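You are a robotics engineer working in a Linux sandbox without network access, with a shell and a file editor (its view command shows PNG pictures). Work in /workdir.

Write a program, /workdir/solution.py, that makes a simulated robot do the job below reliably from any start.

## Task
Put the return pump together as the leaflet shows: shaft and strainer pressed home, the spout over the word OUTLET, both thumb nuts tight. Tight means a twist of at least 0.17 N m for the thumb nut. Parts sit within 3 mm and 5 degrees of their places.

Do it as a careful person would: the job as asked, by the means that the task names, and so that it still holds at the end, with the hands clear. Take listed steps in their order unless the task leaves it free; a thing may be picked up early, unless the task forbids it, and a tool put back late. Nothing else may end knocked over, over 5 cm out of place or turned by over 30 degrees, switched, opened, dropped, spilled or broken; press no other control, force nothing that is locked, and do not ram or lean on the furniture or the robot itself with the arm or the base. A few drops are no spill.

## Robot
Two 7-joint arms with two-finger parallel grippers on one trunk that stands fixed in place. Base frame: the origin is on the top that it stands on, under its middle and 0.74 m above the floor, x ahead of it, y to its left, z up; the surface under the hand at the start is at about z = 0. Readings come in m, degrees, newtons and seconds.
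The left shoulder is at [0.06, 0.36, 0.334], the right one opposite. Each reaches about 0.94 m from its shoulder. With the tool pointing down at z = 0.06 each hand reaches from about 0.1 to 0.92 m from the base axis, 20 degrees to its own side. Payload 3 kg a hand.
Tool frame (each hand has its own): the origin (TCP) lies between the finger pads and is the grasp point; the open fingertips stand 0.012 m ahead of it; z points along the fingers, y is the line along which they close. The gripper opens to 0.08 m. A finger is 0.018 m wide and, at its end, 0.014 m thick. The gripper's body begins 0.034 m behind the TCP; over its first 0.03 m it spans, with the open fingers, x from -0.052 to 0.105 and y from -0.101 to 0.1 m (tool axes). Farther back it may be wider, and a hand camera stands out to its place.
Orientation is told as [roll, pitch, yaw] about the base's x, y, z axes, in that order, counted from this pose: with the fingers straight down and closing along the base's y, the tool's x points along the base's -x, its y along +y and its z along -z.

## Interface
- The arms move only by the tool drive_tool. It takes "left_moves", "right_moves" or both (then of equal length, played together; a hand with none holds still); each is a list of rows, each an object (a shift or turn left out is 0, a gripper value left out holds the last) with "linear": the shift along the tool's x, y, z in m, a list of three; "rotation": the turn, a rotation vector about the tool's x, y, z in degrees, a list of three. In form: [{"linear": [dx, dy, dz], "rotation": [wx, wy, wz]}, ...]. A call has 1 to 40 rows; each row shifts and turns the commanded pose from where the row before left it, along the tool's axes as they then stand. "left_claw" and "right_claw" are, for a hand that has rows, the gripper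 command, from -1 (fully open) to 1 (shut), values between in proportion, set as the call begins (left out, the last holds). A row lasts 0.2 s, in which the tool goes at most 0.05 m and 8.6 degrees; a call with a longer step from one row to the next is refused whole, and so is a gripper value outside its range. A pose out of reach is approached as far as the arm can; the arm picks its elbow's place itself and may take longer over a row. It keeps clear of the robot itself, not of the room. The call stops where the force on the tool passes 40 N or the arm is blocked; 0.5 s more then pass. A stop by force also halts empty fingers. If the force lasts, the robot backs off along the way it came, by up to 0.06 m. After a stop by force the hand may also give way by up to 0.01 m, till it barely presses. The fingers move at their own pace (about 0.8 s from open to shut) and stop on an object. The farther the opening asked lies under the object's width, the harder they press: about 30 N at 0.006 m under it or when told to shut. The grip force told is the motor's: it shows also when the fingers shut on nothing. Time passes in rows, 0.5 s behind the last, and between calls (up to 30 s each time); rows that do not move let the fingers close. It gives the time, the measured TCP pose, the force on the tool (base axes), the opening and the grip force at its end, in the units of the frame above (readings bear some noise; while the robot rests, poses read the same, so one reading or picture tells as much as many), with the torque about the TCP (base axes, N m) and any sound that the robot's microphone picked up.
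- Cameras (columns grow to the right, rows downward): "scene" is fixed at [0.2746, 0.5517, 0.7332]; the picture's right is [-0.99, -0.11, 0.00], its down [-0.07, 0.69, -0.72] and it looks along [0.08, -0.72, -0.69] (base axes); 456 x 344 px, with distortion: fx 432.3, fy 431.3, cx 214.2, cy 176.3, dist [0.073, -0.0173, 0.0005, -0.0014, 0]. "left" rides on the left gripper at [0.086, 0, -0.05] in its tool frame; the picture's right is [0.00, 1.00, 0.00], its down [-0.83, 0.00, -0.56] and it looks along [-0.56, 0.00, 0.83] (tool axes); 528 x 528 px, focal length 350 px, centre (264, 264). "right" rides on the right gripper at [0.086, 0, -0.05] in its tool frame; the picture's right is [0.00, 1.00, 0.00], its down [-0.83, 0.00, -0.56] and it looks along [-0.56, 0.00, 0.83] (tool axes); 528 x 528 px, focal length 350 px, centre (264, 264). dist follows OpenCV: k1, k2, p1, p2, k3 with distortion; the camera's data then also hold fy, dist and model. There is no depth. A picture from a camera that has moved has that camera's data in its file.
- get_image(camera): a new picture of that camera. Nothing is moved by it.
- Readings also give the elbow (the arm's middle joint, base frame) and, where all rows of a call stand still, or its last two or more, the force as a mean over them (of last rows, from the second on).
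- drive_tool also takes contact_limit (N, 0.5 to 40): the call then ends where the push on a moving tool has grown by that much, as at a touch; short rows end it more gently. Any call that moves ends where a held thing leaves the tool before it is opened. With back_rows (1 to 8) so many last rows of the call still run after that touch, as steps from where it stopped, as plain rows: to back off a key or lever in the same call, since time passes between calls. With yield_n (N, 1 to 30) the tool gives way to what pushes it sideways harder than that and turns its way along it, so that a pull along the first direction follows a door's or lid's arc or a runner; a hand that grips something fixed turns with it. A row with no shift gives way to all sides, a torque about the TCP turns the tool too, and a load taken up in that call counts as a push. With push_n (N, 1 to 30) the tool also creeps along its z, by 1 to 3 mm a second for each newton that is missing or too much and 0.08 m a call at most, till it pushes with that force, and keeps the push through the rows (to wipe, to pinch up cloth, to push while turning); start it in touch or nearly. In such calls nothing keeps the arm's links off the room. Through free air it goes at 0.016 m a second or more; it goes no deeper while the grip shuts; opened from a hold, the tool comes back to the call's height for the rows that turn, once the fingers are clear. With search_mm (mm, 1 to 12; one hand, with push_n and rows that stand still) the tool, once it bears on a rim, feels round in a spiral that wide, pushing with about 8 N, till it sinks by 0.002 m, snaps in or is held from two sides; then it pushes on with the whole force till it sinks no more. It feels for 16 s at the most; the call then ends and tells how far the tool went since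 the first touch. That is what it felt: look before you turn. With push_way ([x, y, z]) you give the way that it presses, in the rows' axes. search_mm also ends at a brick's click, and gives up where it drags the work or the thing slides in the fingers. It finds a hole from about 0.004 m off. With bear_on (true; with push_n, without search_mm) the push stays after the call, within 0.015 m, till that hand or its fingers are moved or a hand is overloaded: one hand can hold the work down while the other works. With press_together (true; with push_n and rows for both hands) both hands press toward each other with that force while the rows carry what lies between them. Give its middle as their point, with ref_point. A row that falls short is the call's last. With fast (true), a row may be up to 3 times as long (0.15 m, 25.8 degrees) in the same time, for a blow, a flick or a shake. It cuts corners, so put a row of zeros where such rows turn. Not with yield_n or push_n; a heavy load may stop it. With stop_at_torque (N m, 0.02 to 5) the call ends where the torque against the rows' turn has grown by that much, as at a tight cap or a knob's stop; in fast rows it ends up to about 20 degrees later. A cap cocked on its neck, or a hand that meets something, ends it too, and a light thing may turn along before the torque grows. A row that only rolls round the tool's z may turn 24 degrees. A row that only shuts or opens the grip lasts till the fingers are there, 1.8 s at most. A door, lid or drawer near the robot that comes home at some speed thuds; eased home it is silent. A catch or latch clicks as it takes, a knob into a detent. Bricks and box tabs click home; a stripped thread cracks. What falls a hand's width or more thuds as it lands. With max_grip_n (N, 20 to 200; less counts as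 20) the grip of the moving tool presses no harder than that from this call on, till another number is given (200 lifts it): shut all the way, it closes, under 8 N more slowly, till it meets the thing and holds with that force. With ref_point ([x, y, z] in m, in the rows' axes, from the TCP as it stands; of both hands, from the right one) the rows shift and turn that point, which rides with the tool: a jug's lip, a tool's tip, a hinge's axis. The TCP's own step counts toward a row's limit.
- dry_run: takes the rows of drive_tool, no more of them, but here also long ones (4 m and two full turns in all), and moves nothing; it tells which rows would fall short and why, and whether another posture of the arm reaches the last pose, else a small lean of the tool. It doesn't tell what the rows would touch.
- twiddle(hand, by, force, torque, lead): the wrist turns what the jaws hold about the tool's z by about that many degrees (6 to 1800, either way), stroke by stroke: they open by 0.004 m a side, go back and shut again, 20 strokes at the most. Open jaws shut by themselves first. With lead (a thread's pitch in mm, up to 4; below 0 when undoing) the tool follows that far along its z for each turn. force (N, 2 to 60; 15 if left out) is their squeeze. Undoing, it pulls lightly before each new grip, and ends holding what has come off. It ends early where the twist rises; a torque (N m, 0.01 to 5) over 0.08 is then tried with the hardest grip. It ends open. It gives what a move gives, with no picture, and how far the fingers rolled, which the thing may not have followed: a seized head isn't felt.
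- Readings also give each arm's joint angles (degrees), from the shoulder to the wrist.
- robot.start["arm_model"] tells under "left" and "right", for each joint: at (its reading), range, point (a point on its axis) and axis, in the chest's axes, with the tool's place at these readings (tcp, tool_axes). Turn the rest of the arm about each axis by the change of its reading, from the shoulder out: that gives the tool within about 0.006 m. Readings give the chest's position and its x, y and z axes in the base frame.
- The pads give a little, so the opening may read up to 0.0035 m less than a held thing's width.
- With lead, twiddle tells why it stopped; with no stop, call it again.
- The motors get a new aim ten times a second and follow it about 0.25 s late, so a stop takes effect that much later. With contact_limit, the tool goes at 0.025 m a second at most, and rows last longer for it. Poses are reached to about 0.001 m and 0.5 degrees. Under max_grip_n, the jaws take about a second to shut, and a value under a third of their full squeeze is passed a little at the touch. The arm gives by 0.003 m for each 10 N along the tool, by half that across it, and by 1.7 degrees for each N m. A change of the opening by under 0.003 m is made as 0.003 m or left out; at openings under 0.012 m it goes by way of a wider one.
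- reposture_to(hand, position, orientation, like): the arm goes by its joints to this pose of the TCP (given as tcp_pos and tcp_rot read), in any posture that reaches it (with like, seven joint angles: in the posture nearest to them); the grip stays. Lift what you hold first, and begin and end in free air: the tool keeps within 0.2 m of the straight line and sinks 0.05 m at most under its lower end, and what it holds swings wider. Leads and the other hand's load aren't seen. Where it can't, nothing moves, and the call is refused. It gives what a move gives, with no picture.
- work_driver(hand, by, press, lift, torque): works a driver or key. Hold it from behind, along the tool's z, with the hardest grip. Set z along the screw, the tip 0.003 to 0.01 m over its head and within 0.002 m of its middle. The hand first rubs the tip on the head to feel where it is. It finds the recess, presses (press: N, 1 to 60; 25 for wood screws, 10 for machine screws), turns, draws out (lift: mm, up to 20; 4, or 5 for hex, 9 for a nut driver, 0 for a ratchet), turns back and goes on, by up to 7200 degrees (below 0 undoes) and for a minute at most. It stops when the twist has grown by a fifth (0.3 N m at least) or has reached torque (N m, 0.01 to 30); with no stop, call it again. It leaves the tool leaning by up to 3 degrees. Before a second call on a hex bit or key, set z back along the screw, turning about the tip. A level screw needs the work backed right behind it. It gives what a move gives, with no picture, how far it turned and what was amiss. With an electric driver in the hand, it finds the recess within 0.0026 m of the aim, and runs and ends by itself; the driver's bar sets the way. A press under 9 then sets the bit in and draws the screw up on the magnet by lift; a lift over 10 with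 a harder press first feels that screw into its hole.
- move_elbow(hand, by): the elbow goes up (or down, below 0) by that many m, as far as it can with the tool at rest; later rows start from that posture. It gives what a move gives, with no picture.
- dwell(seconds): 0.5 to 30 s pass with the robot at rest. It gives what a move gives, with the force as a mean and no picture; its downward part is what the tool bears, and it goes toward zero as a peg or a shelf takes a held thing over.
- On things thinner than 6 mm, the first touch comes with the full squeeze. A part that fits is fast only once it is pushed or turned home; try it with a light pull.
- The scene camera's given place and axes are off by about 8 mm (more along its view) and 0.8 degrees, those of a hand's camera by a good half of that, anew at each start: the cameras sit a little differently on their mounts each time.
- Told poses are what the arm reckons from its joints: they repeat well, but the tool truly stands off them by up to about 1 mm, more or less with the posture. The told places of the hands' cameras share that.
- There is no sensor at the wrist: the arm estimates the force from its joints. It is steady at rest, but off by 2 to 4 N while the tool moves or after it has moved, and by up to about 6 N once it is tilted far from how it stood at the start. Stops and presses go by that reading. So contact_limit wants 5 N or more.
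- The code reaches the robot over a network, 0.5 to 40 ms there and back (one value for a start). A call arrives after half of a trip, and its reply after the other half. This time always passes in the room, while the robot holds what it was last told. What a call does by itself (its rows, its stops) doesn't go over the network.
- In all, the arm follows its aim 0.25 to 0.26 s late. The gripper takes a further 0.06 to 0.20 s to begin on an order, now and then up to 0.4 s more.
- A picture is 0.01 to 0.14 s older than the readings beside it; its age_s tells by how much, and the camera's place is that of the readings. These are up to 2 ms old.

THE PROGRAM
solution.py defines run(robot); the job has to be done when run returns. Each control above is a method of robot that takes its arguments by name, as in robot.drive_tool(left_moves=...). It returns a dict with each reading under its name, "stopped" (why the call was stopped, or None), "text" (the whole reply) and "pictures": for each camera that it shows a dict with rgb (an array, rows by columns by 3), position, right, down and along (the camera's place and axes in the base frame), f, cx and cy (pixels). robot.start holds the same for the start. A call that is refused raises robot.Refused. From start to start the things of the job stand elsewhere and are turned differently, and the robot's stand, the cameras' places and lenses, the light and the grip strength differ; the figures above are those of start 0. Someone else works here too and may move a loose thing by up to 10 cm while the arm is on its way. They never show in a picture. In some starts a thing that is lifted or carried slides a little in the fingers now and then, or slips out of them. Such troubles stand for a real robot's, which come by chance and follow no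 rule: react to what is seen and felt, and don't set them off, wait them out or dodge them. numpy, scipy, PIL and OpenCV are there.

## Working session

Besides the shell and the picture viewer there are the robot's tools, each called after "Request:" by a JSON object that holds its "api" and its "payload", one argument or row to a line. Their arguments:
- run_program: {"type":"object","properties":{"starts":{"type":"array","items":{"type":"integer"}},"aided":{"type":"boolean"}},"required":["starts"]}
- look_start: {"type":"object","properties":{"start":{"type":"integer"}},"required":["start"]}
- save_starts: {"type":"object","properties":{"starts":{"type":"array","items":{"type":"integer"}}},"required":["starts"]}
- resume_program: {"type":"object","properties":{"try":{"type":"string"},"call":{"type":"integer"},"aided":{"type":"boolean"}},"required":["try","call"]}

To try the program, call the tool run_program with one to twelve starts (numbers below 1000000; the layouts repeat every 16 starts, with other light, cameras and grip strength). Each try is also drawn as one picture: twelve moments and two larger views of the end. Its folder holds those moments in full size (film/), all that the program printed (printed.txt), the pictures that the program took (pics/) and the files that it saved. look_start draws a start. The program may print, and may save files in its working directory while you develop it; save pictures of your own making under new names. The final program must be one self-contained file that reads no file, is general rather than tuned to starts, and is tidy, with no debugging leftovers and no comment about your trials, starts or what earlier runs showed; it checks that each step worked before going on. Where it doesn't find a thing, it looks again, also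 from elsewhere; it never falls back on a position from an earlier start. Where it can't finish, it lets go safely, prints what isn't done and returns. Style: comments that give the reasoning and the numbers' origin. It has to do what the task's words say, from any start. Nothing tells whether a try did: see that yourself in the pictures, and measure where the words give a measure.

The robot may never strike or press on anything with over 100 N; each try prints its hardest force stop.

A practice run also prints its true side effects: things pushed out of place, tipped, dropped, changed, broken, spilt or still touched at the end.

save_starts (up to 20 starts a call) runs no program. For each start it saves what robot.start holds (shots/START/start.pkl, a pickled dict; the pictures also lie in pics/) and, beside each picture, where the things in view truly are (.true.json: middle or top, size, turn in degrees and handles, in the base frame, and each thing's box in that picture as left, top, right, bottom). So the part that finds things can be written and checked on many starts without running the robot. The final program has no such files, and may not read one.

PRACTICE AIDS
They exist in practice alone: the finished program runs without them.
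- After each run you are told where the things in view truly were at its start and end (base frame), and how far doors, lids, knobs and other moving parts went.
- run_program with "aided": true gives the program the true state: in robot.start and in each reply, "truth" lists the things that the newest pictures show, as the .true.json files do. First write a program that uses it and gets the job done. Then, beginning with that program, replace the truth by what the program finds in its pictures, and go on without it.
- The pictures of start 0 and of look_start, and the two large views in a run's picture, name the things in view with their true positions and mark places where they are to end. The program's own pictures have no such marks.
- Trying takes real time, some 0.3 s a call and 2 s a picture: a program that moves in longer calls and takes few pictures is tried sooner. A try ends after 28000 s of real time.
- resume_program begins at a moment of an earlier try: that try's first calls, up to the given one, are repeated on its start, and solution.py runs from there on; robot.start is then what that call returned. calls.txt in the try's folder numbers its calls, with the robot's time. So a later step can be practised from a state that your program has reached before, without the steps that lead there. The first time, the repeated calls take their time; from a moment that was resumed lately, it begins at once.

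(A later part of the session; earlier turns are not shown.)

```bash
cd /workdir && cat src/h_look.py
```

```text
# ------------------------------------------------------------------ finding everything
# What of the robot itself could be taken for a part: the trunk, and the plates under the arms.
ROBOT_BLOCKERS = [box_skin(low, high, 1) for low, high in (
    ((-0.065, -0.052, 0), (0.045, 0.052, 0.08)), ((-0.135, -0.035, 0.07), (0.075, 0.035, 0.115)),
    ((-0.14, -0.022, 0.1), (0.01, 0.022, 0.5)),
    ((-0.1, 0.26, 0), (0.085, 0.46, 0.02)), ((-0.1, -0.46, 0), (0.085, -0.26, 0.02)))]
SPHERE = unit(np.array([n for n in itertools.product((-1, 0, 1), repeat=3) if any(n)], float))
BENCH = (-0.05, -0.75), (0.7, 0.75)  # as far as the hands can work
# Views of the left hand that cover its half of the bench from 0.5 m: place, azimuths and elevation.
ANY_AZIMUTH = range(0, 360, 30)
SURVEY = [((0.2, 0.62), ANY_AZIMUTH, 90), ((0.32, 0.38), ANY_AZIMUTH, 90), ((0.5, 0.15), (-30, 0, 30), 62),
          ((0.34, 0.1), ANY_AZIMUTH, 90), ((0.14, -0.12), (180,), 75)]
# True things score 0.7 to 1 in settle(); other things of their colour mostly stay under this.
PLAIN = 0.55
# On its seat a part scores 0.7 or more; the pump's own round edges can lend an absent one 0.5.
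SEATED = 0.62


class Watcher(Planner):
    """Knows where the things are, and looks again where they no longer are."""

    def __init__(self, robot):
        super().__init__(robot)
        self.mounts = {hand: Mount() for hand in HANDS}
        self.body = Thing("pump body", BODY, (BLACK, 70, 80, 90))
        self.holder = Thing("holder", HOLDER, (WOOD, 10, 80, 100))
        self.parts = pump_parts()
        self.shaft, self.impeller, self.ring, self.cover, *self.nuts, self.strainer = self.parts
        self.leaflet = None
        # Until the leaflet is found, it may stand anywhere ahead.
        self.obstacles["leaflet"] = [Convex.box(pose(), (0.3, -0.6, 0), (0.8, 0.6, 0.27))]

    def picture(self, hand):
        picture = self.call("get_image", camera=hand)["pictures"][hand]
        limbs = [apply(self.tool(other(hand)), points)
                 for points in HAND_BOXES + np.split(finger_skin(self.gap(other(hand))), 2)]
        for arm, shown in ((hand, BALL_LINK <= 3), (other(hand), ~BALL_IS_HAND)):
            centres = self.arms[arm].balls(self.joints(arm))[0]
            limbs += [centre + 1.05 * radius * SPHERE for centre, radius in zip(centres[shown], BALL_RADIUS[shown])]
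        return View(picture, self.mounts[hand], self.tool(hand), self.gap(hand), limbs)

    def look(self, target, distance, directions, hands=HANDS):
        """A picture of a point from the handiest of some (azimuth, elevation) directions; None if there is none."""
        options = []
        for hand, (azimuth, elevation) in itertools.product(hands, directions):
            tool = viewpoint(target, distance, azimuth, elevation)
            if self.hand_room(tool, OPEN) > 0.02:
                options.append((*self.best_posture(hand, [tool]), hand, tool))
        roomy = (option for option in sorted(options, key=lambda option: option[0]) if option[0] < 6
                 and self.arm_room(option[2], option[1], True, self.parked(other(option[2]), option[3][:3, 3])) > 0.02)
        for _, joints, hand, tool in itertools.islice(roomy, 3):
            try:
                self.make_way(hand, tool[:3, 3])
                self.travel(hand, joints)
            except Trouble:
                continue
            self.fingers(hand, OPEN)
            return self.picture(hand)
        return None

    def note(self, thing, where):
        thing.where = where
        self.obstacles.pop(thing.name, None)
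        if where is not None:
            self.obstacles[thing.name], thing.last_seen = hull(thing.shape, where), thing.middle

    def blockers(self, *but, above=0.0):
        """Corner points of everything else that is known to rise above a level, and may hide a thing or pass for it."""
        known = [[apply(thing.where @ solid.frame, solid.corners) for solid in thing.shape.solids]
                 for thing in [self.body, self.holder] + self.parts if thing.where is not None and thing not in but]
        known = [[corners for corners in solids if corners[:, 2].max() > above] for solids in known]
        leaflet = [] if self.leaflet is None else [apply(self.leaflet, LEAFLET_CORNERS)]
        return [np.vstack(solids) for solids in known if solids] + ROBOT_BLOCKERS + leaflet

    # -- the first look round

    def survey(self, turned=0):
        """Pictures of the whole bench, one by one; None for a place that no camera gets to see."""
        for hand, side in zip(HANDS, (1, -1)):
            for (x, y), azimuths, elevation in SURVEY:
                target = np.r_[turn(EZ, turned)[:2, :2] @ (0.04, 0) + (x - 0.04, side * y), 0]
                yield self.look(target, 0.52, [(azimuth, elevation) for azimuth in azimuths], [hand])

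    def find_leaflet(self, views):
        """It is large, so coarse pictures do; it faces the robot, give or take 45 degrees."""
        views = [view.coarse(4) for view in views]
        guesses = [pose((0.56, 0, 0), turn(EZ, yaw)) for yaw in range(-135, -44, 5)]
        where = best_match(LEAFLET, guesses, views, [view.free() for view in views], (0.18, 0.42), 0.012)
        where, support = fit(LEAFLET, where, views, [0.02, 0.02, MM, 0, 0, 5], reaches=(4, 3, 2))
        if support > 0.5:
            self.leaflet = where
            # Widened by the 10 mm that this fit may be off.
            corners = LEAFLET_CORNERS + np.sign(LEAFLET_CORNERS) * 0.01
            self.obstacles["leaflet"] = [Convex.around(where, corners, [(0, -0.267, 0.142), (0, 0.267, 0.055)])]

    def find_body(self, views):
        """The body, and each camera's mount from how the body looks in its different views."""
        found = search(self.body, [view.coarse(3) for view in views], *BENCH, self.blockers(self.body))
        if not found or found[0][1] < 0.35:
            raise Trouble("the pump body was not found")
        self.note(self.body, found[0][0])
        for hand in HANDS:
            own = [view for view in views if view.mount is self.mounts[hand]]
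            self.calibrate(hand, own, (9, 7, 5, 4, 3, 2))
            # Views from all round separate the camera's offset from the body's place.
            for side in (45, 135, 225, 315):
                view = self.look(apply(self.body.where, EZ * 0.07), 0.21,
                                 itertools.product((side - 30, side, side + 30), (55, 70)), [hand])
                own += [view] if view else []
                views += [view] if view else []
            self.calibrate(hand, own, (9, 7, 5, 4, 3, 2, 2))
            self.mounts[hand].known = True
        where, support = fit(BODY, self.body.where, views, [2 * MM] * 3 + [0, 0, 1], self.blockers(self.body))
        if support < 0.5:
            raise Trouble("the pictures of the pump body do not agree")
        self.note(self.body, self.outlet_side(where, views))

    def calibrate(self, hand, views, reaches):
        where, _ = fit(BODY, self.body.where, views, [5 * MM, 5 * MM, 1 * MM, 0, 0, 2], self.blockers(self.body),
                       reaches, mount=self.mounts[hand])
        self.note(self.body, where)

    def outlet_side(self, where, views):
        """Turn the body's frame so that the white lettering on its black deck is on the -y side."""
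        word = grid((-0.014, -0.0375), (0.014, -0.0325), 0.5 * MM).reshape(-1, 3) + EZ * DECK * MM
        frames = where, where @ pose(axes=turn(EZ, 180))
        mottled = np.zeros(2)
        for view in views:
            pixels = view.project(np.array([apply(frame, word) for frame in frames]))
            if view.sample(view.free(), pixels).min() > 0:
                mottled += view.sample(view.log, pixels).mean(2).std(1)
        if mottled.max() < 2 * mottled.min() or mottled.max() == 0:
            raise Trouble("the word OUTLET was not found")
        return frames[mottled.argmax()]

    def look_round(self):
        for hand in HANDS:
            self.glide(hand, shifted(self.tool(hand), EZ * max(0, 0.42 - self.tool(hand)[2, 3])))
        views = list(filter(None, self.survey()))
        self.find_leaflet(views)
        self.find_body(views)
        # Plain colours first: what is known is masked, and cannot be taken for the white nuts.
        for part in [self.shaft, self.ring, self.cover, self.impeller, self.strainer] + self.nuts:
            self.spot(part, views, *BENCH)

    # -- loose parts

    def spot_holder(self, views, low, high):
        """The board alone looks much the same from both ends; the shaft and the ring tell them apart."""
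        blockers = self.blockers(self.holder, self.shaft, self.ring)
        found = search(self.holder, views, np.array(low) - 0.06, np.array(high) + 0.06, blockers)
        if not found or found[0][1] < PLAIN:
            return
        ends = [found[0][0] @ pose(axes=turn(EZ, yaw)) for yaw in (0, 180)]
        if self.holder.where is not None and self.shaft.placed:
            return self.note(self.holder, min(ends, key=lambda end: apart(end, self.holder.where)[1]))
        laden = joined((HOLDER, pose()), (SHAFT_END, SHAFT_ON_HOLDER), (RING, RING_ON_HOLDER))
        fits = [rated_fit(laden, end, views, [2 * MM, 2 * MM, 0.3 * MM, 0, 0, 2], blockers) for end in ends]
        self.note(self.holder, max(fits, key=lambda pair: pair[1])[0])

    def round_about(self, part, where):
        """The blockers for a part in this pose; one that has fallen may lie on a board or on the deck."""
        if part.has_fallen:
            return self.blockers(part, above=apply(where, part.shape.corners)[:, 2].min() + 0.024)
        return self.blockers(part, *([self.holder, self.ring] if part in (self.shaft, self.ring) else []))

    def refit(self, part, where, views):
        """A part's pose and score from a good guess. The shaft may stand in its holder's socket."""
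        if part is self.shaft and where[2, 2] > 0.9 and self.holder.where is not None:
            shape = SHAFT.among(HOLDER, inverse(where) @ self.holder.where, by_tone=False)
            return rated_fit(shape, where, views, [2 * MM, 2 * MM, 0.3 * MM, 0, 0, 0],
                             self.blockers(part, self.holder, self.ring))
        blockers = self.round_about(part, where)
        fits = [settle(part, part.shape, where, views, blockers)]
        if not part.is_round and fits[0][1] < 0.8:
            fits += [settle(part, part.shape, where @ pose(axes=turn(EZ, yaw)), views, blockers)
                     for yaw in (-12, -6, 6, 12)]
        if part.has_fallen:
            fits.append(settle(part, part.shape.by_edges(), where, views, blockers))
        return max(fits, key=lambda pair: pair[1])

    def accept(self, part, where, views):
        """Note a part that was found. A round one may be given any spin, so it gets the one that suits its grips."""
        if part is self.strainer:
            where = slots_last(where, views)
        if part is self.ring and self.holder.where is not None:
            across = unit(np.cross(where[:3, 2], self.holder.where[:3, 0]))  # some grips then fit between the rails
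            where = pose(where[:3, 3], np.c_[np.cross(across, where[:3, 2]), across, where[:3, 2]])
        elif part.is_round:
            where = pose(where[:3, 3], turn(EZ, heading(where[:3, 2])) @ turn(EY, angle_between(where[:3, 2], EZ)))
        self.note(part, where)
        return True

    def spot(self, part, views, low, high):
        """Search a rectangle of the bench for a part, and note where it is; False if it does not show."""
        found, beside = [], [part]
        if part in (self.shaft, self.ring):
            beside += [self.holder, self.ring]
            self.spot_holder(views, low, high)
            if self.holder.where is not None:
                place = SHAFT_ON_HOLDER if part is self.shaft else RING_ON_HOLDER
                found = [self.refit(part, self.holder.where @ place, views)]
        if not found or found[0][1] < PLAIN:
            found = search(part, views, low, high, self.blockers(*beside))
        return bool(found) and found[0][1] > PLAIN and self.accept(part, found[0][0], views)

    def suspects(self, part, view):
        """The poses in which a part that has fallen may lie, by one picture: on the bench or on the pump's deck."""
        seen = view.onto_level(np.array([(0, 0), (0, 1), (1, 0), (1, 1)]) * view.size, 0)[:, :2]
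        bench = np.clip(seen.min(0), *BENCH), np.clip(seen.max(0), *BENCH)
        deck = self.body.middle[:2] - 0.05, self.body.middle[:2] + 0.05
        found = []
        for (area, level), by_tone in itertools.product(((bench, 0), (deck, DECK)), (True, False)):
            rests = {(lean, level) for lean, _ in part.rests}
            found += search(part, [view], *area, self.blockers(part, above=level * MM + 0.024), by_tone, rests)
        if part is self.shaft and self.holder.where is not None:
            found.append(self.refit(part, self.holder.where @ SHAFT_ON_HOLDER, [view]))
        return [where for where, score in sorted(found, key=lambda pair: -pair[1]) if score > 0.45]

    def close_views(self, point):
        """Pictures of a point from two different sides."""
        views, azimuths = [], ANY_AZIMUTH
        for distance in (0.2, 0.2, 0.3, 0.3):
            directions = [way for way in itertools.product(azimuths, (50, 70)) if self.in_sight(point, *way)]
            view = self.look(point, distance, directions) if len(views) < 2 else None
            if view:
                views, azimuths = views + [view], heading(view.eye[:3, 2]) + np.arange(60, 301, 30)
        return views

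    def inspect(self, part, where, eye):
        """Check a suspect from close by. It may lean on a board or rail, and so be nearer to the eye that saw it."""
        middle = apply(where, part.shape.middle)
        views = self.close_views(middle)
        if not views:
            return False
        best, score = self.refit(part, where, views)
        if len(views) > 1 and score < 0.85 and not (part is self.shaft and where[2, 2] > 0.9):
            axes, blockers, lying = level_axes(where), self.round_about(part, where), abs(where[2, 2]) < 0.9
            guesses = [pose(middle + (eye - middle) * rise / (eye - middle)[2],
                            axes @ turn(EX, roll) @ turn(EY, pitch) @ axes.T) @ pose(-middle) @ where
                       for rise in np.arange(0, 0.022, 0.003) for pitch in range(-18, 19, 6)
                       for roll in ((0,) if lying else range(-18, 19, 9))]
            small = [view.coarse(2) for view in views]
            masks = [view.free(blockers, length(middle - view.eye[:3, 3])) for view in small]
            for shape in (part.shape, part.shape.by_edges()):
                guess = best_match(shape, guesses, small, masks, 4.5 * MM, 1.5 * MM)
                leaning = rated_fit(shape, guess, views, [2 * MM] * 3 + [4 * (not lying), 4, 4], blockers, axes)
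                best, score = max((best, score), (leaning[0], leaning[1] - 0.05), key=lambda pair: pair[1])
        return score > PLAIN and self.accept(part, best, views)

    def views_for(self, part):
        """Pictures from above and from the sides of where a part last was, then of all the bench."""
        if part.last_seen is not None:
            for distance, azimuths, elevations in ((0.38, ANY_AZIMUTH, (90, 75)), (0.3, range(0, 180, 30), (70, 55)),
                                                   (0.3, range(180, 360, 30), (70, 55))):
                yield self.look(np.r_[part.last_seen[:2], 0], distance, itertools.product(azimuths, elevations))
        yield from self.survey(turned=self.random.uniform(0, 360))

    def find(self, part):
        """Look for a part that is not where it was; it may have been moved, or have fallen in any way."""
        self.note(part, None)
        part.has_fallen, cleared = True, []
        for view in filter(None, self.views_for(part)):
            if self.spot_on_seat(part, [view]):
                return
            for where in self.suspects(part, view)[:3]:
                middle = apply(where, part.shape.middle)
                if sum(length(middle - place) < 0.02 for place in cleared) < 2:
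                    if self.inspect(part, where, view.eye[:3, 3]):
                        return
                    cleared.append(middle)
        raise Trouble(f"the {part.name} was not found")

    def still_there(self, part, view):
        """Refine a part's pose from close by; if it has been moved, search round there and say False."""
        where, score = self.refit(part, part.where, [view])
        shift, twist = apart(where, part.where)
        # Right where it is expected, less is needed to believe in it.
        if score > (0.35 if shift < 3 * MM else PLAIN) and shift < 8 * MM and twist < 15:
            self.note(part, where)
            return True
        if part.has_fallen or not self.spot(part, [view], part.middle[:2] - 0.13, part.middle[:2] + 0.13):
            self.note(part, None)
        return False

    def neighbours_moved(self, part, view):
        """Other parts near this one may have been moved too, and the hand is to keep clear of them."""
        moved = False
        for neighbour in self.parts:
            if neighbour is part or neighbour.placed or neighbour.where is None:
                continue
            middle = neighbour.middle
            shown = view.sample(view.free(self.blockers(neighbour, self.holder)), view.project(neighbour.corners))
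            if shown.min() > 0 and self.refit(neighbour, neighbour.where, [view])[1] < 0.35:
                self.spot(neighbour, [view], middle[:2] - 0.12, middle[:2] + 0.12)
                moved |= length(neighbour.middle - middle) > 8 * MM
        return moved

    # -- the pump as it grows

    def assembly(self, *but):
        """The body with the parts that are on it, in the body's frame."""
        return joined((BODY, pose()), *[(part.shape, inverse(self.body.where) @ part.where)
                                        for part in self.parts if part.placed and part not in but])

    def in_sight(self, point, azimuth, elevation):
        """Whether the pump leaves a point in sight for a camera that looks this way."""
        eye = point - 0.2 * turn(EZ, azimuth) @ turn(EY, elevation) @ EX
        eye, point = apply(inverse(self.body.where), [eye, point])
        return self.assembly().first_hit(eye, point[None])[0][0] > 0.195

    def seen_body(self, views, blockers=(), but=()):
        """The body's pose as these pictures have it, with the arm's own error in this posture taken out."""
        where, _ = fit(self.assembly(*but), self.body.where, views, [1.2 * MM, 1.2 * MM, 0.6 * MM, 0, 0, 0.4],
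                       [], (5, 4, 3, 2, 2), masks=[view.free(blockers) for view in views])
        return where

    def seen_on_pump(self, part, views, guess, spread):
        """Fit a part that is on the pump, from a guess in the body's frame; gives its pose there, and its score."""
        body = self.seen_body(views, [apply(self.body.where @ guess, part.shape.corners)] * (part is not self.ring),
                              [part])
        shapes = [part.shape.among(self.assembly(part), inverse(guess), by_tone) for by_tone in (True, False)]
        where, score = max((rated_fit(shape, body @ guess, views, spread) for shape in shapes), key=lambda pair: pair[1])
        return inverse(body) @ where, score

    def spot_on_seat(self, part, views):
        """A part that has left the fingers over the pump may stand on its seat, at any level."""
        masks, levels = [view.free() for view in views], np.arange(part.seated, part.meets + MM, MM)
        scores = [match(part.shape.among(self.assembly(part), inverse(part.seat(level)), by_tone=False),
                        self.body.where @ part.seat(level), views, masks, np.zeros((1, 3)))[0][0] for level in levels]
        guess = part.seat(levels[np.argmax(scores)])
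        where, score = self.seen_on_pump(part, views, guess, [MM, MM, MM, 2, 2, 2 * (not part.is_round)])
        if score > SEATED and length(where[:2, 3] - guess[:2, 3]) < 2 * MM and angle_between(where[:3, 2], EZ) < 5:
            self.note(part, self.body.where @ part.seat(where[2, 3]))
        return part.where is not None

    def is_started(self, part):
        """Whether a part stands on its seat's axis, low enough to be held there."""
        where = None if part.where is None else inverse(self.body.where) @ part.where
        return where is not None and length(where[:2, 3] - (part.x, 0)) < 2 * MM and where[2, 3] < part.meets + MM
```

```bash
cd /workdir && cat src/i_carry.py src/j_fit.py
```

```text
# ------------------------------------------------------------------ taking, carrying and putting down
TOUCH = 7.0  # N; the force reading itself wanders by up to 4 N while the tool moves


class Carrier(Watcher):
    def __init__(self, robot):
        super().__init__(robot)
        self.carried = None  # the plan of the part that is in a hand

    def holds(self, part, plan):
        """The pads give by up to 3.5 mm; a part taken askew may also have twisted to a narrower side."""
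        if self.now[plan.hand + "_grasp_force"] < 10:
            self.fingers(plan.hand, 0)  # a stop by force halts empty fingers where they are
        return (0.35 if plan.is_relay else 0.7) * part.width < self.gap(plan.hand) < plan.width + 4 * MM

    def reach(self, part):
        """Bring a hand to just before a grip, and give its plan; None if things are not where they were thought."""
        plan = self.choose(part, part.seats(self.body.where))
        if plan is None:
            self.note(part, None)
            raise Trouble("no grip on it is in reach")
        hand = plan.hand
        self.go(hand, self.way_to_grip(part.where @ plan.held))
        self.fingers(hand, OPEN)
        view = self.picture(hand)
        if not self.still_there(part, view) or self.neighbours_moved(part, view):
            return None
        way = self.way_to_grip(part.where @ plan.held)
        if not self.in_reach(hand, *way):
            self.setbacks.append((hand, way[-1]))
            return None
        self.glide(hand, *way[:2], opening=plan.opening)
        if self.still_there(part, self.picture(hand)):
            return plan
        self.withdraw(hand)
        return None

    def take(self, part, plan):
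        hand, tool = plan.hand, part.where @ plan.held
        self.line(hand, self.way_to_grip(tool)[1], shifted(tool, EZ * plan.sink), step=3 * MM, contact_limit=TOUCH + 3)
        if plan.sink and self.aim[hand] is not None:
            self.line(hand, shifted(tool, -EZ * plan.sink), step=MM, contact_limit=TOUCH)
            self.line(hand, self.tool(hand))
        arrived = apart(self.tool(hand), tool)[0] < 3 * MM + plan.sink / 3
        if arrived:
            self.fingers(hand, 0)
        if not arrived or not self.holds(part, plan) or self.gap(hand) > plan.opening - 3 * MM:
            self.setbacks.append((hand, tool))
            self.fingers(hand, plan.opening)
            raise Trouble("the fingers did not get hold of it")
        self.carried, self.load[hand] = plan, apply(inverse(plan.held), part.shape.corners[::3])
        self.note(part, None)
        # First straight up, out of the shaft's socket.
        self.glide(hand, shifted(tool, EZ * (0.025 if part is self.shaft else 0.01)), step=4 * MM)
        self.withdraw(hand)

    def withdraw(self, hand, skip=(), rise=0.0):
        """Into free air: straight up if there is room for that, else back along the fingers first."""
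        start, ways = self.commanded(hand), []
        for corner in (start, start @ pose((0, 0, -STAND_OFF))):
            lowest = apply(corner, np.vstack([finger_skin(OPEN), HAND_SKIN, self.load[hand]]))[:, 2].min()
            ways.append([corner, shifted(corner, EZ * max(TRAVEL_FLOOR - lowest, start[2, 3] + rise - corner[2, 3], 0))])
        rooms = [min(self.hand_room(between(a, b, share), self.gap(hand), skip)
                     for a, b in ((start, way[0]), way) for share in (0.4, 0.7, 1)) for way in ways]
        if rooms[0] < 2 * MM and rooms[1] > rooms[0] + MM:
            ways = ways[1:]
        if apart(start, ways[0][-1])[0] > MM:
            shorter = [[way[0], between(*way, 0.6)] for way in ways]
            way = next((way for way in ways + shorter if self.in_reach(hand, *way)), ways[0])
            self.glide(hand, *way, step=0.012)

    def carry(self, part, plan):
        """To free air above the plan's target."""
        way = self.way_to_target(part, plan.held, plan.target)
        self.go(plan.hand, way)
        if not self.in_reach(plan.hand, *way):
            self.setbacks.append((plan.hand, way[-1]))
            raise Trouble("the arm cannot bring it down there")
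        self.glide(plan.hand, way[0])
        if not self.holds(part, plan):
            raise Trouble("it has left the fingers")

    def let_go(self, part, plan):
        """Take the load off the arm first, or it would spring on as the fingers open."""
        hand = plan.hand
        self.line(hand, self.tool(hand), step=MM)
        self.fingers(hand, max(self.gap(hand) + 0.011, 0.0125) if part is not self.ring else 0.0125)
        self.carried, self.load[hand] = None, NO_LOAD
        self.note(part, self.tool(hand) @ inverse(plan.held))
        self.withdraw(hand, [part.name], rise=STAND_OFF)

    def set_down(self, part, plan):
        self.carry(part, plan)
        tool = plan.target @ plan.held
        # It may have slid down in the fingers, so the last 20 mm are felt for.
        self.glide(plan.hand, shifted(tool, EZ * 0.02), step=0.012)
        self.line(plan.hand, shifted(tool, -EZ * MM), step=1.5 * MM, contact_limit=TOUCH)
        self.let_go(part, plan)
        self.note(part, plan.target)
        self.still_there(part, self.picture(plan.hand))

    def replan(self, part, targets, worst):
        """Find the part in the hand the best of some targets; False if none costs less than the worst."""
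        self.costs, self.carried.cost = {}, 0.0
        best = self.plan_target(part, self.carried, targets, Plan(worst))
        self.carried = best if best.hand else self.carried
        return best.hand is not None

    def put_aside(self, part):
        """Lay the part in the hand on a free place."""
        places = self.free_places(part, self.tool(self.carried.hand)[:3, 3], 4)
        for lean, _ in part.rests:
            if self.replan(part, [part.resting(place, yaw, lean) for place in places for yaw in range(0, 360, 30)], HOPELESS):
                return self.set_down(part, self.carried)
        raise Trouble("there is no place to put it down")

    def recover(self, part):
        """After trouble both hands go up into free air; a part that is still held gets a new target."""
        plan = self.carried
        if plan and not self.holds(part, plan):
            part.last_seen = self.tool(plan.hand)[:3, 3]
            self.carried, self.load[plan.hand] = None, NO_LOAD
        for hand in HANDS:
            self.withdraw(hand, [part.name])
        if self.carried:
            plan.troubles += 1
            seats = part.seats(self.body.where)
            if plan.is_relay or plan.troubles > 2 or not self.replan(part, seats, HOPELESS):
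                self.put_aside(part)


# ------------------------------------------------------------------ fitting a part to the pump
FIRM = 32.0  # N; push fits take up to 25 N, and the robot stops at 40 N
SIDEWAYS_GIVE = 0.15 * MM  # per N, as the arm itself gives across the tool


class Fitter(Carrier):
    def __init__(self, robot):
        super().__init__(robot)
        self.pump = None  # the body's pose, as the working hand's camera has it

    def over_seat(self, part, plan, level):
        """The tool pose that has the held part on its seat's axis, with its lower end at a level."""
        spin = self.body.where[:3, :3].T @ plan.target[:3, :3]
        return self.pump @ part.seat(level) @ pose(axes=spin) @ plan.held

    def level(self, plan):
        return (inverse(self.pump) @ self.tool(plan.hand) @ inverse(plan.held))[2, 3]

    def seen_in_hand(self, part, plan, views):
        """Between flat pads a part can only slide along them and swing about their closing line."""
        tool = self.tool(plan.hand)
        shape = part.shape.among(self.assembly(), plan.held @ inverse(tool) @ self.pump, by_tone=False)
        slides = grid((-0.012, -0.012), (0.012, 0.012), MM).reshape(-1, 3)[:, [0, 2, 1]] @ tool[:3, :3].T
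        swing_step = np.degrees(1.5 * MM / length(part.shape.corners - plan.held[:3, 3]).max())
        swings = np.arange(-round(22 / swing_step), round(22 / swing_step) + 1) * swing_step
        guesses = [tool @ pose(axes=turn(EY, swing)) @ inverse(plan.held) for swing in swings]
        small = [view.coarse(max(1, int(0.9 * MM / view.pixel_size(tool[:3, 3])))) for view in views]
        masks = [view.free(within=length(view.eye[:3, 3] - tool[:3, 3]) + 0.02) for view in small]
        scores = np.array([match(shape, guess, small, masks, slides)[0] for guess in guesses])
        # It most likely lies as it was taken, so a change has to show clearly.
        swing, slide = np.unravel_index((scores - 6 * length(slides) - np.abs(swings[:, None]) / 300).argmax(), scores.shape)
        guesses = [tool @ inverse(plan.held), shifted(guesses[swing], slides[slide])]
        spread = [1.5 * MM, 0.5 * MM, 1.5 * MM, 0.7, 2, 0.7]
        if not part.is_round:
            # The cover is held by its round intake, which may also roll between the pads.
            guesses += [guess @ pose(axes=turn(EZ, spin)) for guess in guesses for spin in (-10, -5, 5, 10)]
            spread[3] = spread[5] = 2
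        kept, *others = [rated_fit(shape, guess, views, spread, axes=tool[:3, :3]) for guess in guesses]
        moved = max(others, key=lambda pair: pair[1])
        return moved if moved[1] > kept[1] + 0.06 else kept

    def side_view(self, part, plan):
        """A hand's own camera sees a swing about its closing line end on; the other one can see it from the side."""
        where, across = self.tool(plan.hand) @ inverse(plan.held), heading(self.tool(plan.hand)[:3, 1])
        azimuths = [across + side + skew for side in (0, 180) for skew in (-50, -35, -15, 15, 35, 50)]
        for distance in (0.22, 0.28, 0.35):
            directions = [way for way in itertools.product(azimuths, (15, 30)) if self.in_sight(where[:3, 3], *way)]
            view = self.look(where[:3, 3], distance, directions, [other(plan.hand)])
            if view:
                self.make_way(plan.hand, where[:3, 3])
                body = self.seen_body([view], [apply(where, part.shape.corners)])
                view.told = self.pump @ inverse(body) @ view.told
                return [view]
        return []

    def take_aim(self, part, plan, from_aside):
        """Part and pump are seen in the same pictures, so that the errors of arm and camera drop out."""
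        hand = plan.hand
        views = [self.picture(hand)]
        if not self.holds(part, plan):
            raise Trouble("it has left the fingers")
        self.pump = self.seen_body(views, [apply(self.tool(hand) @ inverse(plan.held), part.shape.corners)])
        where, score = self.seen_in_hand(part, plan, views)
        # In one picture alone a part that has swung looks much like one that has slid, the thin shaft most of all.
        shift, swing = apart(where @ plan.held, self.tool(hand))
        doubtful = part is self.shaft or shift > 3 * MM or swing > 4
        if from_aside or doubtful or score < PLAIN:
            views += self.side_view(part, plan)
            where, score = self.seen_in_hand(part, plan, views)
        if score > 0.4 and (len(views) > 1 or from_aside or not doubtful):
            plan.held = inverse(where) @ self.tool(hand)
        if self.hand_room(self.over_seat(part, plan, part.released), self.gap(hand) + 0.006, [part.name]) < -MM:
            plan.troubles += 2
            raise Trouble("it has slid too far in the fingers")

    def feel_down(self, part, plan, level, aside=0.0):
        """Lower a part towards a level, until it touches something."""
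        self.line(plan.hand, shifted(self.over_seat(part, plan, level), aside),
                  step=1.5 * MM, contact_limit=TOUCH, rest=3)

    def raise_to(self, plan, level):
        if self.level(plan) < level - MM:
            self.glide(plan.hand, shifted(self.tool(plan.hand), EZ * (level - self.level(plan))), step=3 * MM)

    def enter(self, part, plan, aside):
        """Lower a part this far beside its aim until it is in or stands on a rim; gives the force reading before."""
        hand, above = plan.hand, part.meets + 4 * MM
        self.raise_to(plan, above)
        self.line(hand, shifted(self.over_seat(part, plan, self.level(plan)), aside), step=3 * MM, contact_limit=TOUCH)
        self.feel_down(part, plan, above, aside)
        free = self.force(hand)
        if self.level(plan) < above + 2 * MM:
            # Friction in its joints keeps the arm up to 1 mm beside the commanded way; that is steered against.
            drift = (self.tool(hand) - self.commanded(hand))[:3, 3] * (1, 1, 0)
            self.line(hand, shifted(self.commanded(hand), -drift))
            self.feel_down(part, plan, part.entered - 2 * MM * (part is not self.ring), aside - drift)
            if part is not self.ring:
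                # The impeller rubs on the shaft from the start.
                self.push(plan, free, part.entered, lambda _: 26 if part is self.impeller else TOUCH)
        return free

    def gauge(self, nut, plan):
        """A nut goes only 2 mm onto its stud unturned, too little to go by a picture: its rim feels the stud's top."""
        self.enter(nut, plan, self.tool(plan.hand)[:3, 1] * (3.5 * MM, 3.5 * MM, 0))
        if nut.entered - 1.5 * MM < self.level(plan) < nut.meets + 4 * MM:
            self.pump = shifted(self.pump, EZ * (self.level(plan) - nut.meets))

    def feel_in(self, part, plan, tries):
        """Try the aim, then the likeliest places round it; gives the force reading in free air once the part is in."""
        hand, places = plan.hand, grid((-4 * MM,) * 2, (4 * MM,) * 2, 0.25 * MM).reshape(-1, 3)
        sight = unit((self.tool(hand) @ CAMERA_ON_TOOL)[:3, 2] * (1, 1, 0))
        doubt = length(places) - 0.3 * np.abs(places @ sight)  # a picture tells least along its line of sight
        for _ in range(tries):
            aside = places[doubt.argmin()]
            free = self.enter(part, plan, aside)
            if self.level(plan) < part.entered + 3 * MM * (part is self.ring):
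                return free
            # The chamfers catch a part from about 1 mm off, and just beyond that they push it towards the hole.
            touched = (self.tool(hand) - self.over_seat(part, plan, self.level(plan)))[:3, 3] * (1, 1, 0)
            doubt[(length(places - touched) < 1.4 * MM) | (length(places - aside) < 0.6 * MM)] = np.inf
            nudge = (self.force(hand) - free) * (1, 1, 0)
            doubt -= 0.15 * places @ nudge / max(length(nudge), 4)
        return None

    def push(self, plan, free, level, limit):
        """Push down in short strides, giving way sideways, to a level, a snap or a force that depends on the friction."""
        hand, snaps, friction = plan.hand, self.sounds.count("snap"), 0.0
        for _ in range(60):
            force, left = self.force(hand) - free, self.level(plan) - level
            if left > 6 * MM:
                friction = force[2]
            if left < 0 or force[2] > min(FIRM, limit(friction)):
                return
            if self.sounds.count("snap") > snaps and limit(friction) >= FIRM:
                return
            sideways = force * (1, 1, 0)
            give = unit(sideways) * np.clip(length(sideways) - 2, 0, 6) * SIDEWAYS_GIVE
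            # The arm gives by 1 mm for every 4 to 5 N, so a stride that meets a stop adds that much force.
            stride = np.clip(min(left - 8 * MM, (38 - force[2]) / 5 * MM), MM, 5 * MM)
            self.line(hand, shifted(self.commanded(hand), give - EZ * stride), step=MM, rest=3)

    def press(self, part, plan, free):
        """Bring a part that has entered right home: until it snaps in, or the force rises over its friction."""
        heard = len(self.sounds)
        if part.snaps:
            self.push(plan, free, part.seated - 6 * MM, lambda _: FIRM)
            return "snap" in self.sounds[heard:]
        # The impeller stops just short of the floor of its well: forced against that, it unseats the shaft.
        self.push(plan, free, part.released - 2 * MM * (part is not self.impeller), lambda friction: friction + 5)
        return self.level(plan) < part.released + 2 * MM

    def mount(self, part, plan):
        """Put the part in the hand on its seat and let go; False if it is on, but still has to be pressed home."""
        hand, hover = plan.hand, max(part.meets, COLLAR_TOP * MM) + 12 * MM
        self.carry(part, plan)
        self.pump = self.body.where
        self.line(hand, self.over_seat(part, plan, hover), step=4 * MM, contact_limit=TOUCH)
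        for from_aside, tries in ((False, 3), (True, 7)):
            self.take_aim(part, plan, from_aside)
            if part in self.nuts:
                self.gauge(part, plan)
            free = self.feel_in(part, plan, 1 if part is self.ring else tries)
            home = free is not None and (part is self.ring or self.press(part, plan, free))
            # Pulled off again, the impeller would take the shaft with it.
            if home or (free is not None and (part.snaps or part is self.impeller)):
                self.let_go(part, plan)
                return home
            self.raise_to(plan, hover)
        self.setbacks.append((hand, plan.target @ plan.held))
        raise Trouble("it does not go onto its seat")

    def confirm(self, part, hand, level):
        """See that a part sits at a level on its seat; in doubt, from two more sides."""
        guess = part.seat(level)
        views = [self.picture(hand)]
        for azimuths in (range(0, 180, 30), range(180, 360, 30), None):
            where, score = self.seen_on_pump(part, views, guess, [1.5 * MM, 1.5 * MM, 2 * MM, 2, 2, 2 * (not part.is_round)])
            shift = length(apply(where, part.shape.middle) - apply(guess, part.shape.middle))
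            if score > SEATED and shift < 2.5 * MM and angle_between(where[:3, 2], EZ) < 5:
                part.placed = True
                return self.note(part, self.body.where @ guess)
            if azimuths:
                view = self.look(apply(self.body.where @ guess, part.shape.corners[-1] * EZ), 0.17,
                                 itertools.product(azimuths, (40, 55)))
                views += [view] if view else []
        self.note(part, None)
        raise Trouble("it does not show on its seat")

    def next_step(self, part):
        """Do whatever brings a part nearer to its seat from where it is now."""
        level = part.released if part in self.nuts else part.seated
        if self.carried and self.carried.is_relay:
            self.set_down(part, self.carried)
        elif self.carried:
            hand = self.carried.hand
            if self.mount(part, self.carried):
                self.confirm(part, hand, level)
            else:
                self.note(part, None)
                self.spot_on_seat(part, [self.picture(hand)])
        elif part.where is None:
            self.find(part)
        elif self.is_started(part):
            self.confirm(part, self.push_home(part), level)
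        else:
            plan = self.reach(part)
            if plan:
                self.take(part, plan)

    def push_home(self, part):
        """Press on top of a part that stands on its seat, with the fingertips; gives the hand."""
        top = part.shape.corners[:, 2].max()
        plans = [Plan(0, hand, grip(top + TIPS[0, 2], 0, spin)) for hand in HANDS for spin in range(0, 360, 45)]
        ways = [[shifted(part.where @ plan.held, EZ * STAND_OFF), self.body.where @ part.seat(part.seated) @ plan.held]
                for plan in plans]
        plan, way = min(zip(plans, ways), key=lambda pair: self.best_posture(pair[0].hand, pair[1])[0])
        hand, plan.target = plan.hand, part.where
        self.go(hand, way)
        if part.snaps or part is self.impeller:
            # On the impeller the fingers leave room for the shaft between them.
            self.glide(hand, way[0], opening=0.0 if part.snaps else 0.012)
            self.pump, level = self.seen_body([self.picture(hand)]), self.level(plan) - STAND_OFF
            self.feel_down(part, plan, level + 5 * MM)
            free = self.force(hand)
            self.feel_down(part, plan, part.seated)
            self.press(part, plan, free)
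            self.glide(hand, way[0], step=0.01)
        self.fingers(hand, OPEN)
        return hand

    def fit_part(self, part):
        troubles, shaken = 0, False
        for _ in range(40):
            try:
                if shaken:
                    self.recover(part)
                shaken = False
                self.next_step(part)
            except Trouble as trouble:
                print(f"{part.name}: {trouble}")
                troubles, shaken = troubles + 1, True
            if part.placed or troubles > 10:
                break
        if not part.placed:
            raise Trouble(f"the {part.name} could not be fitted")
```

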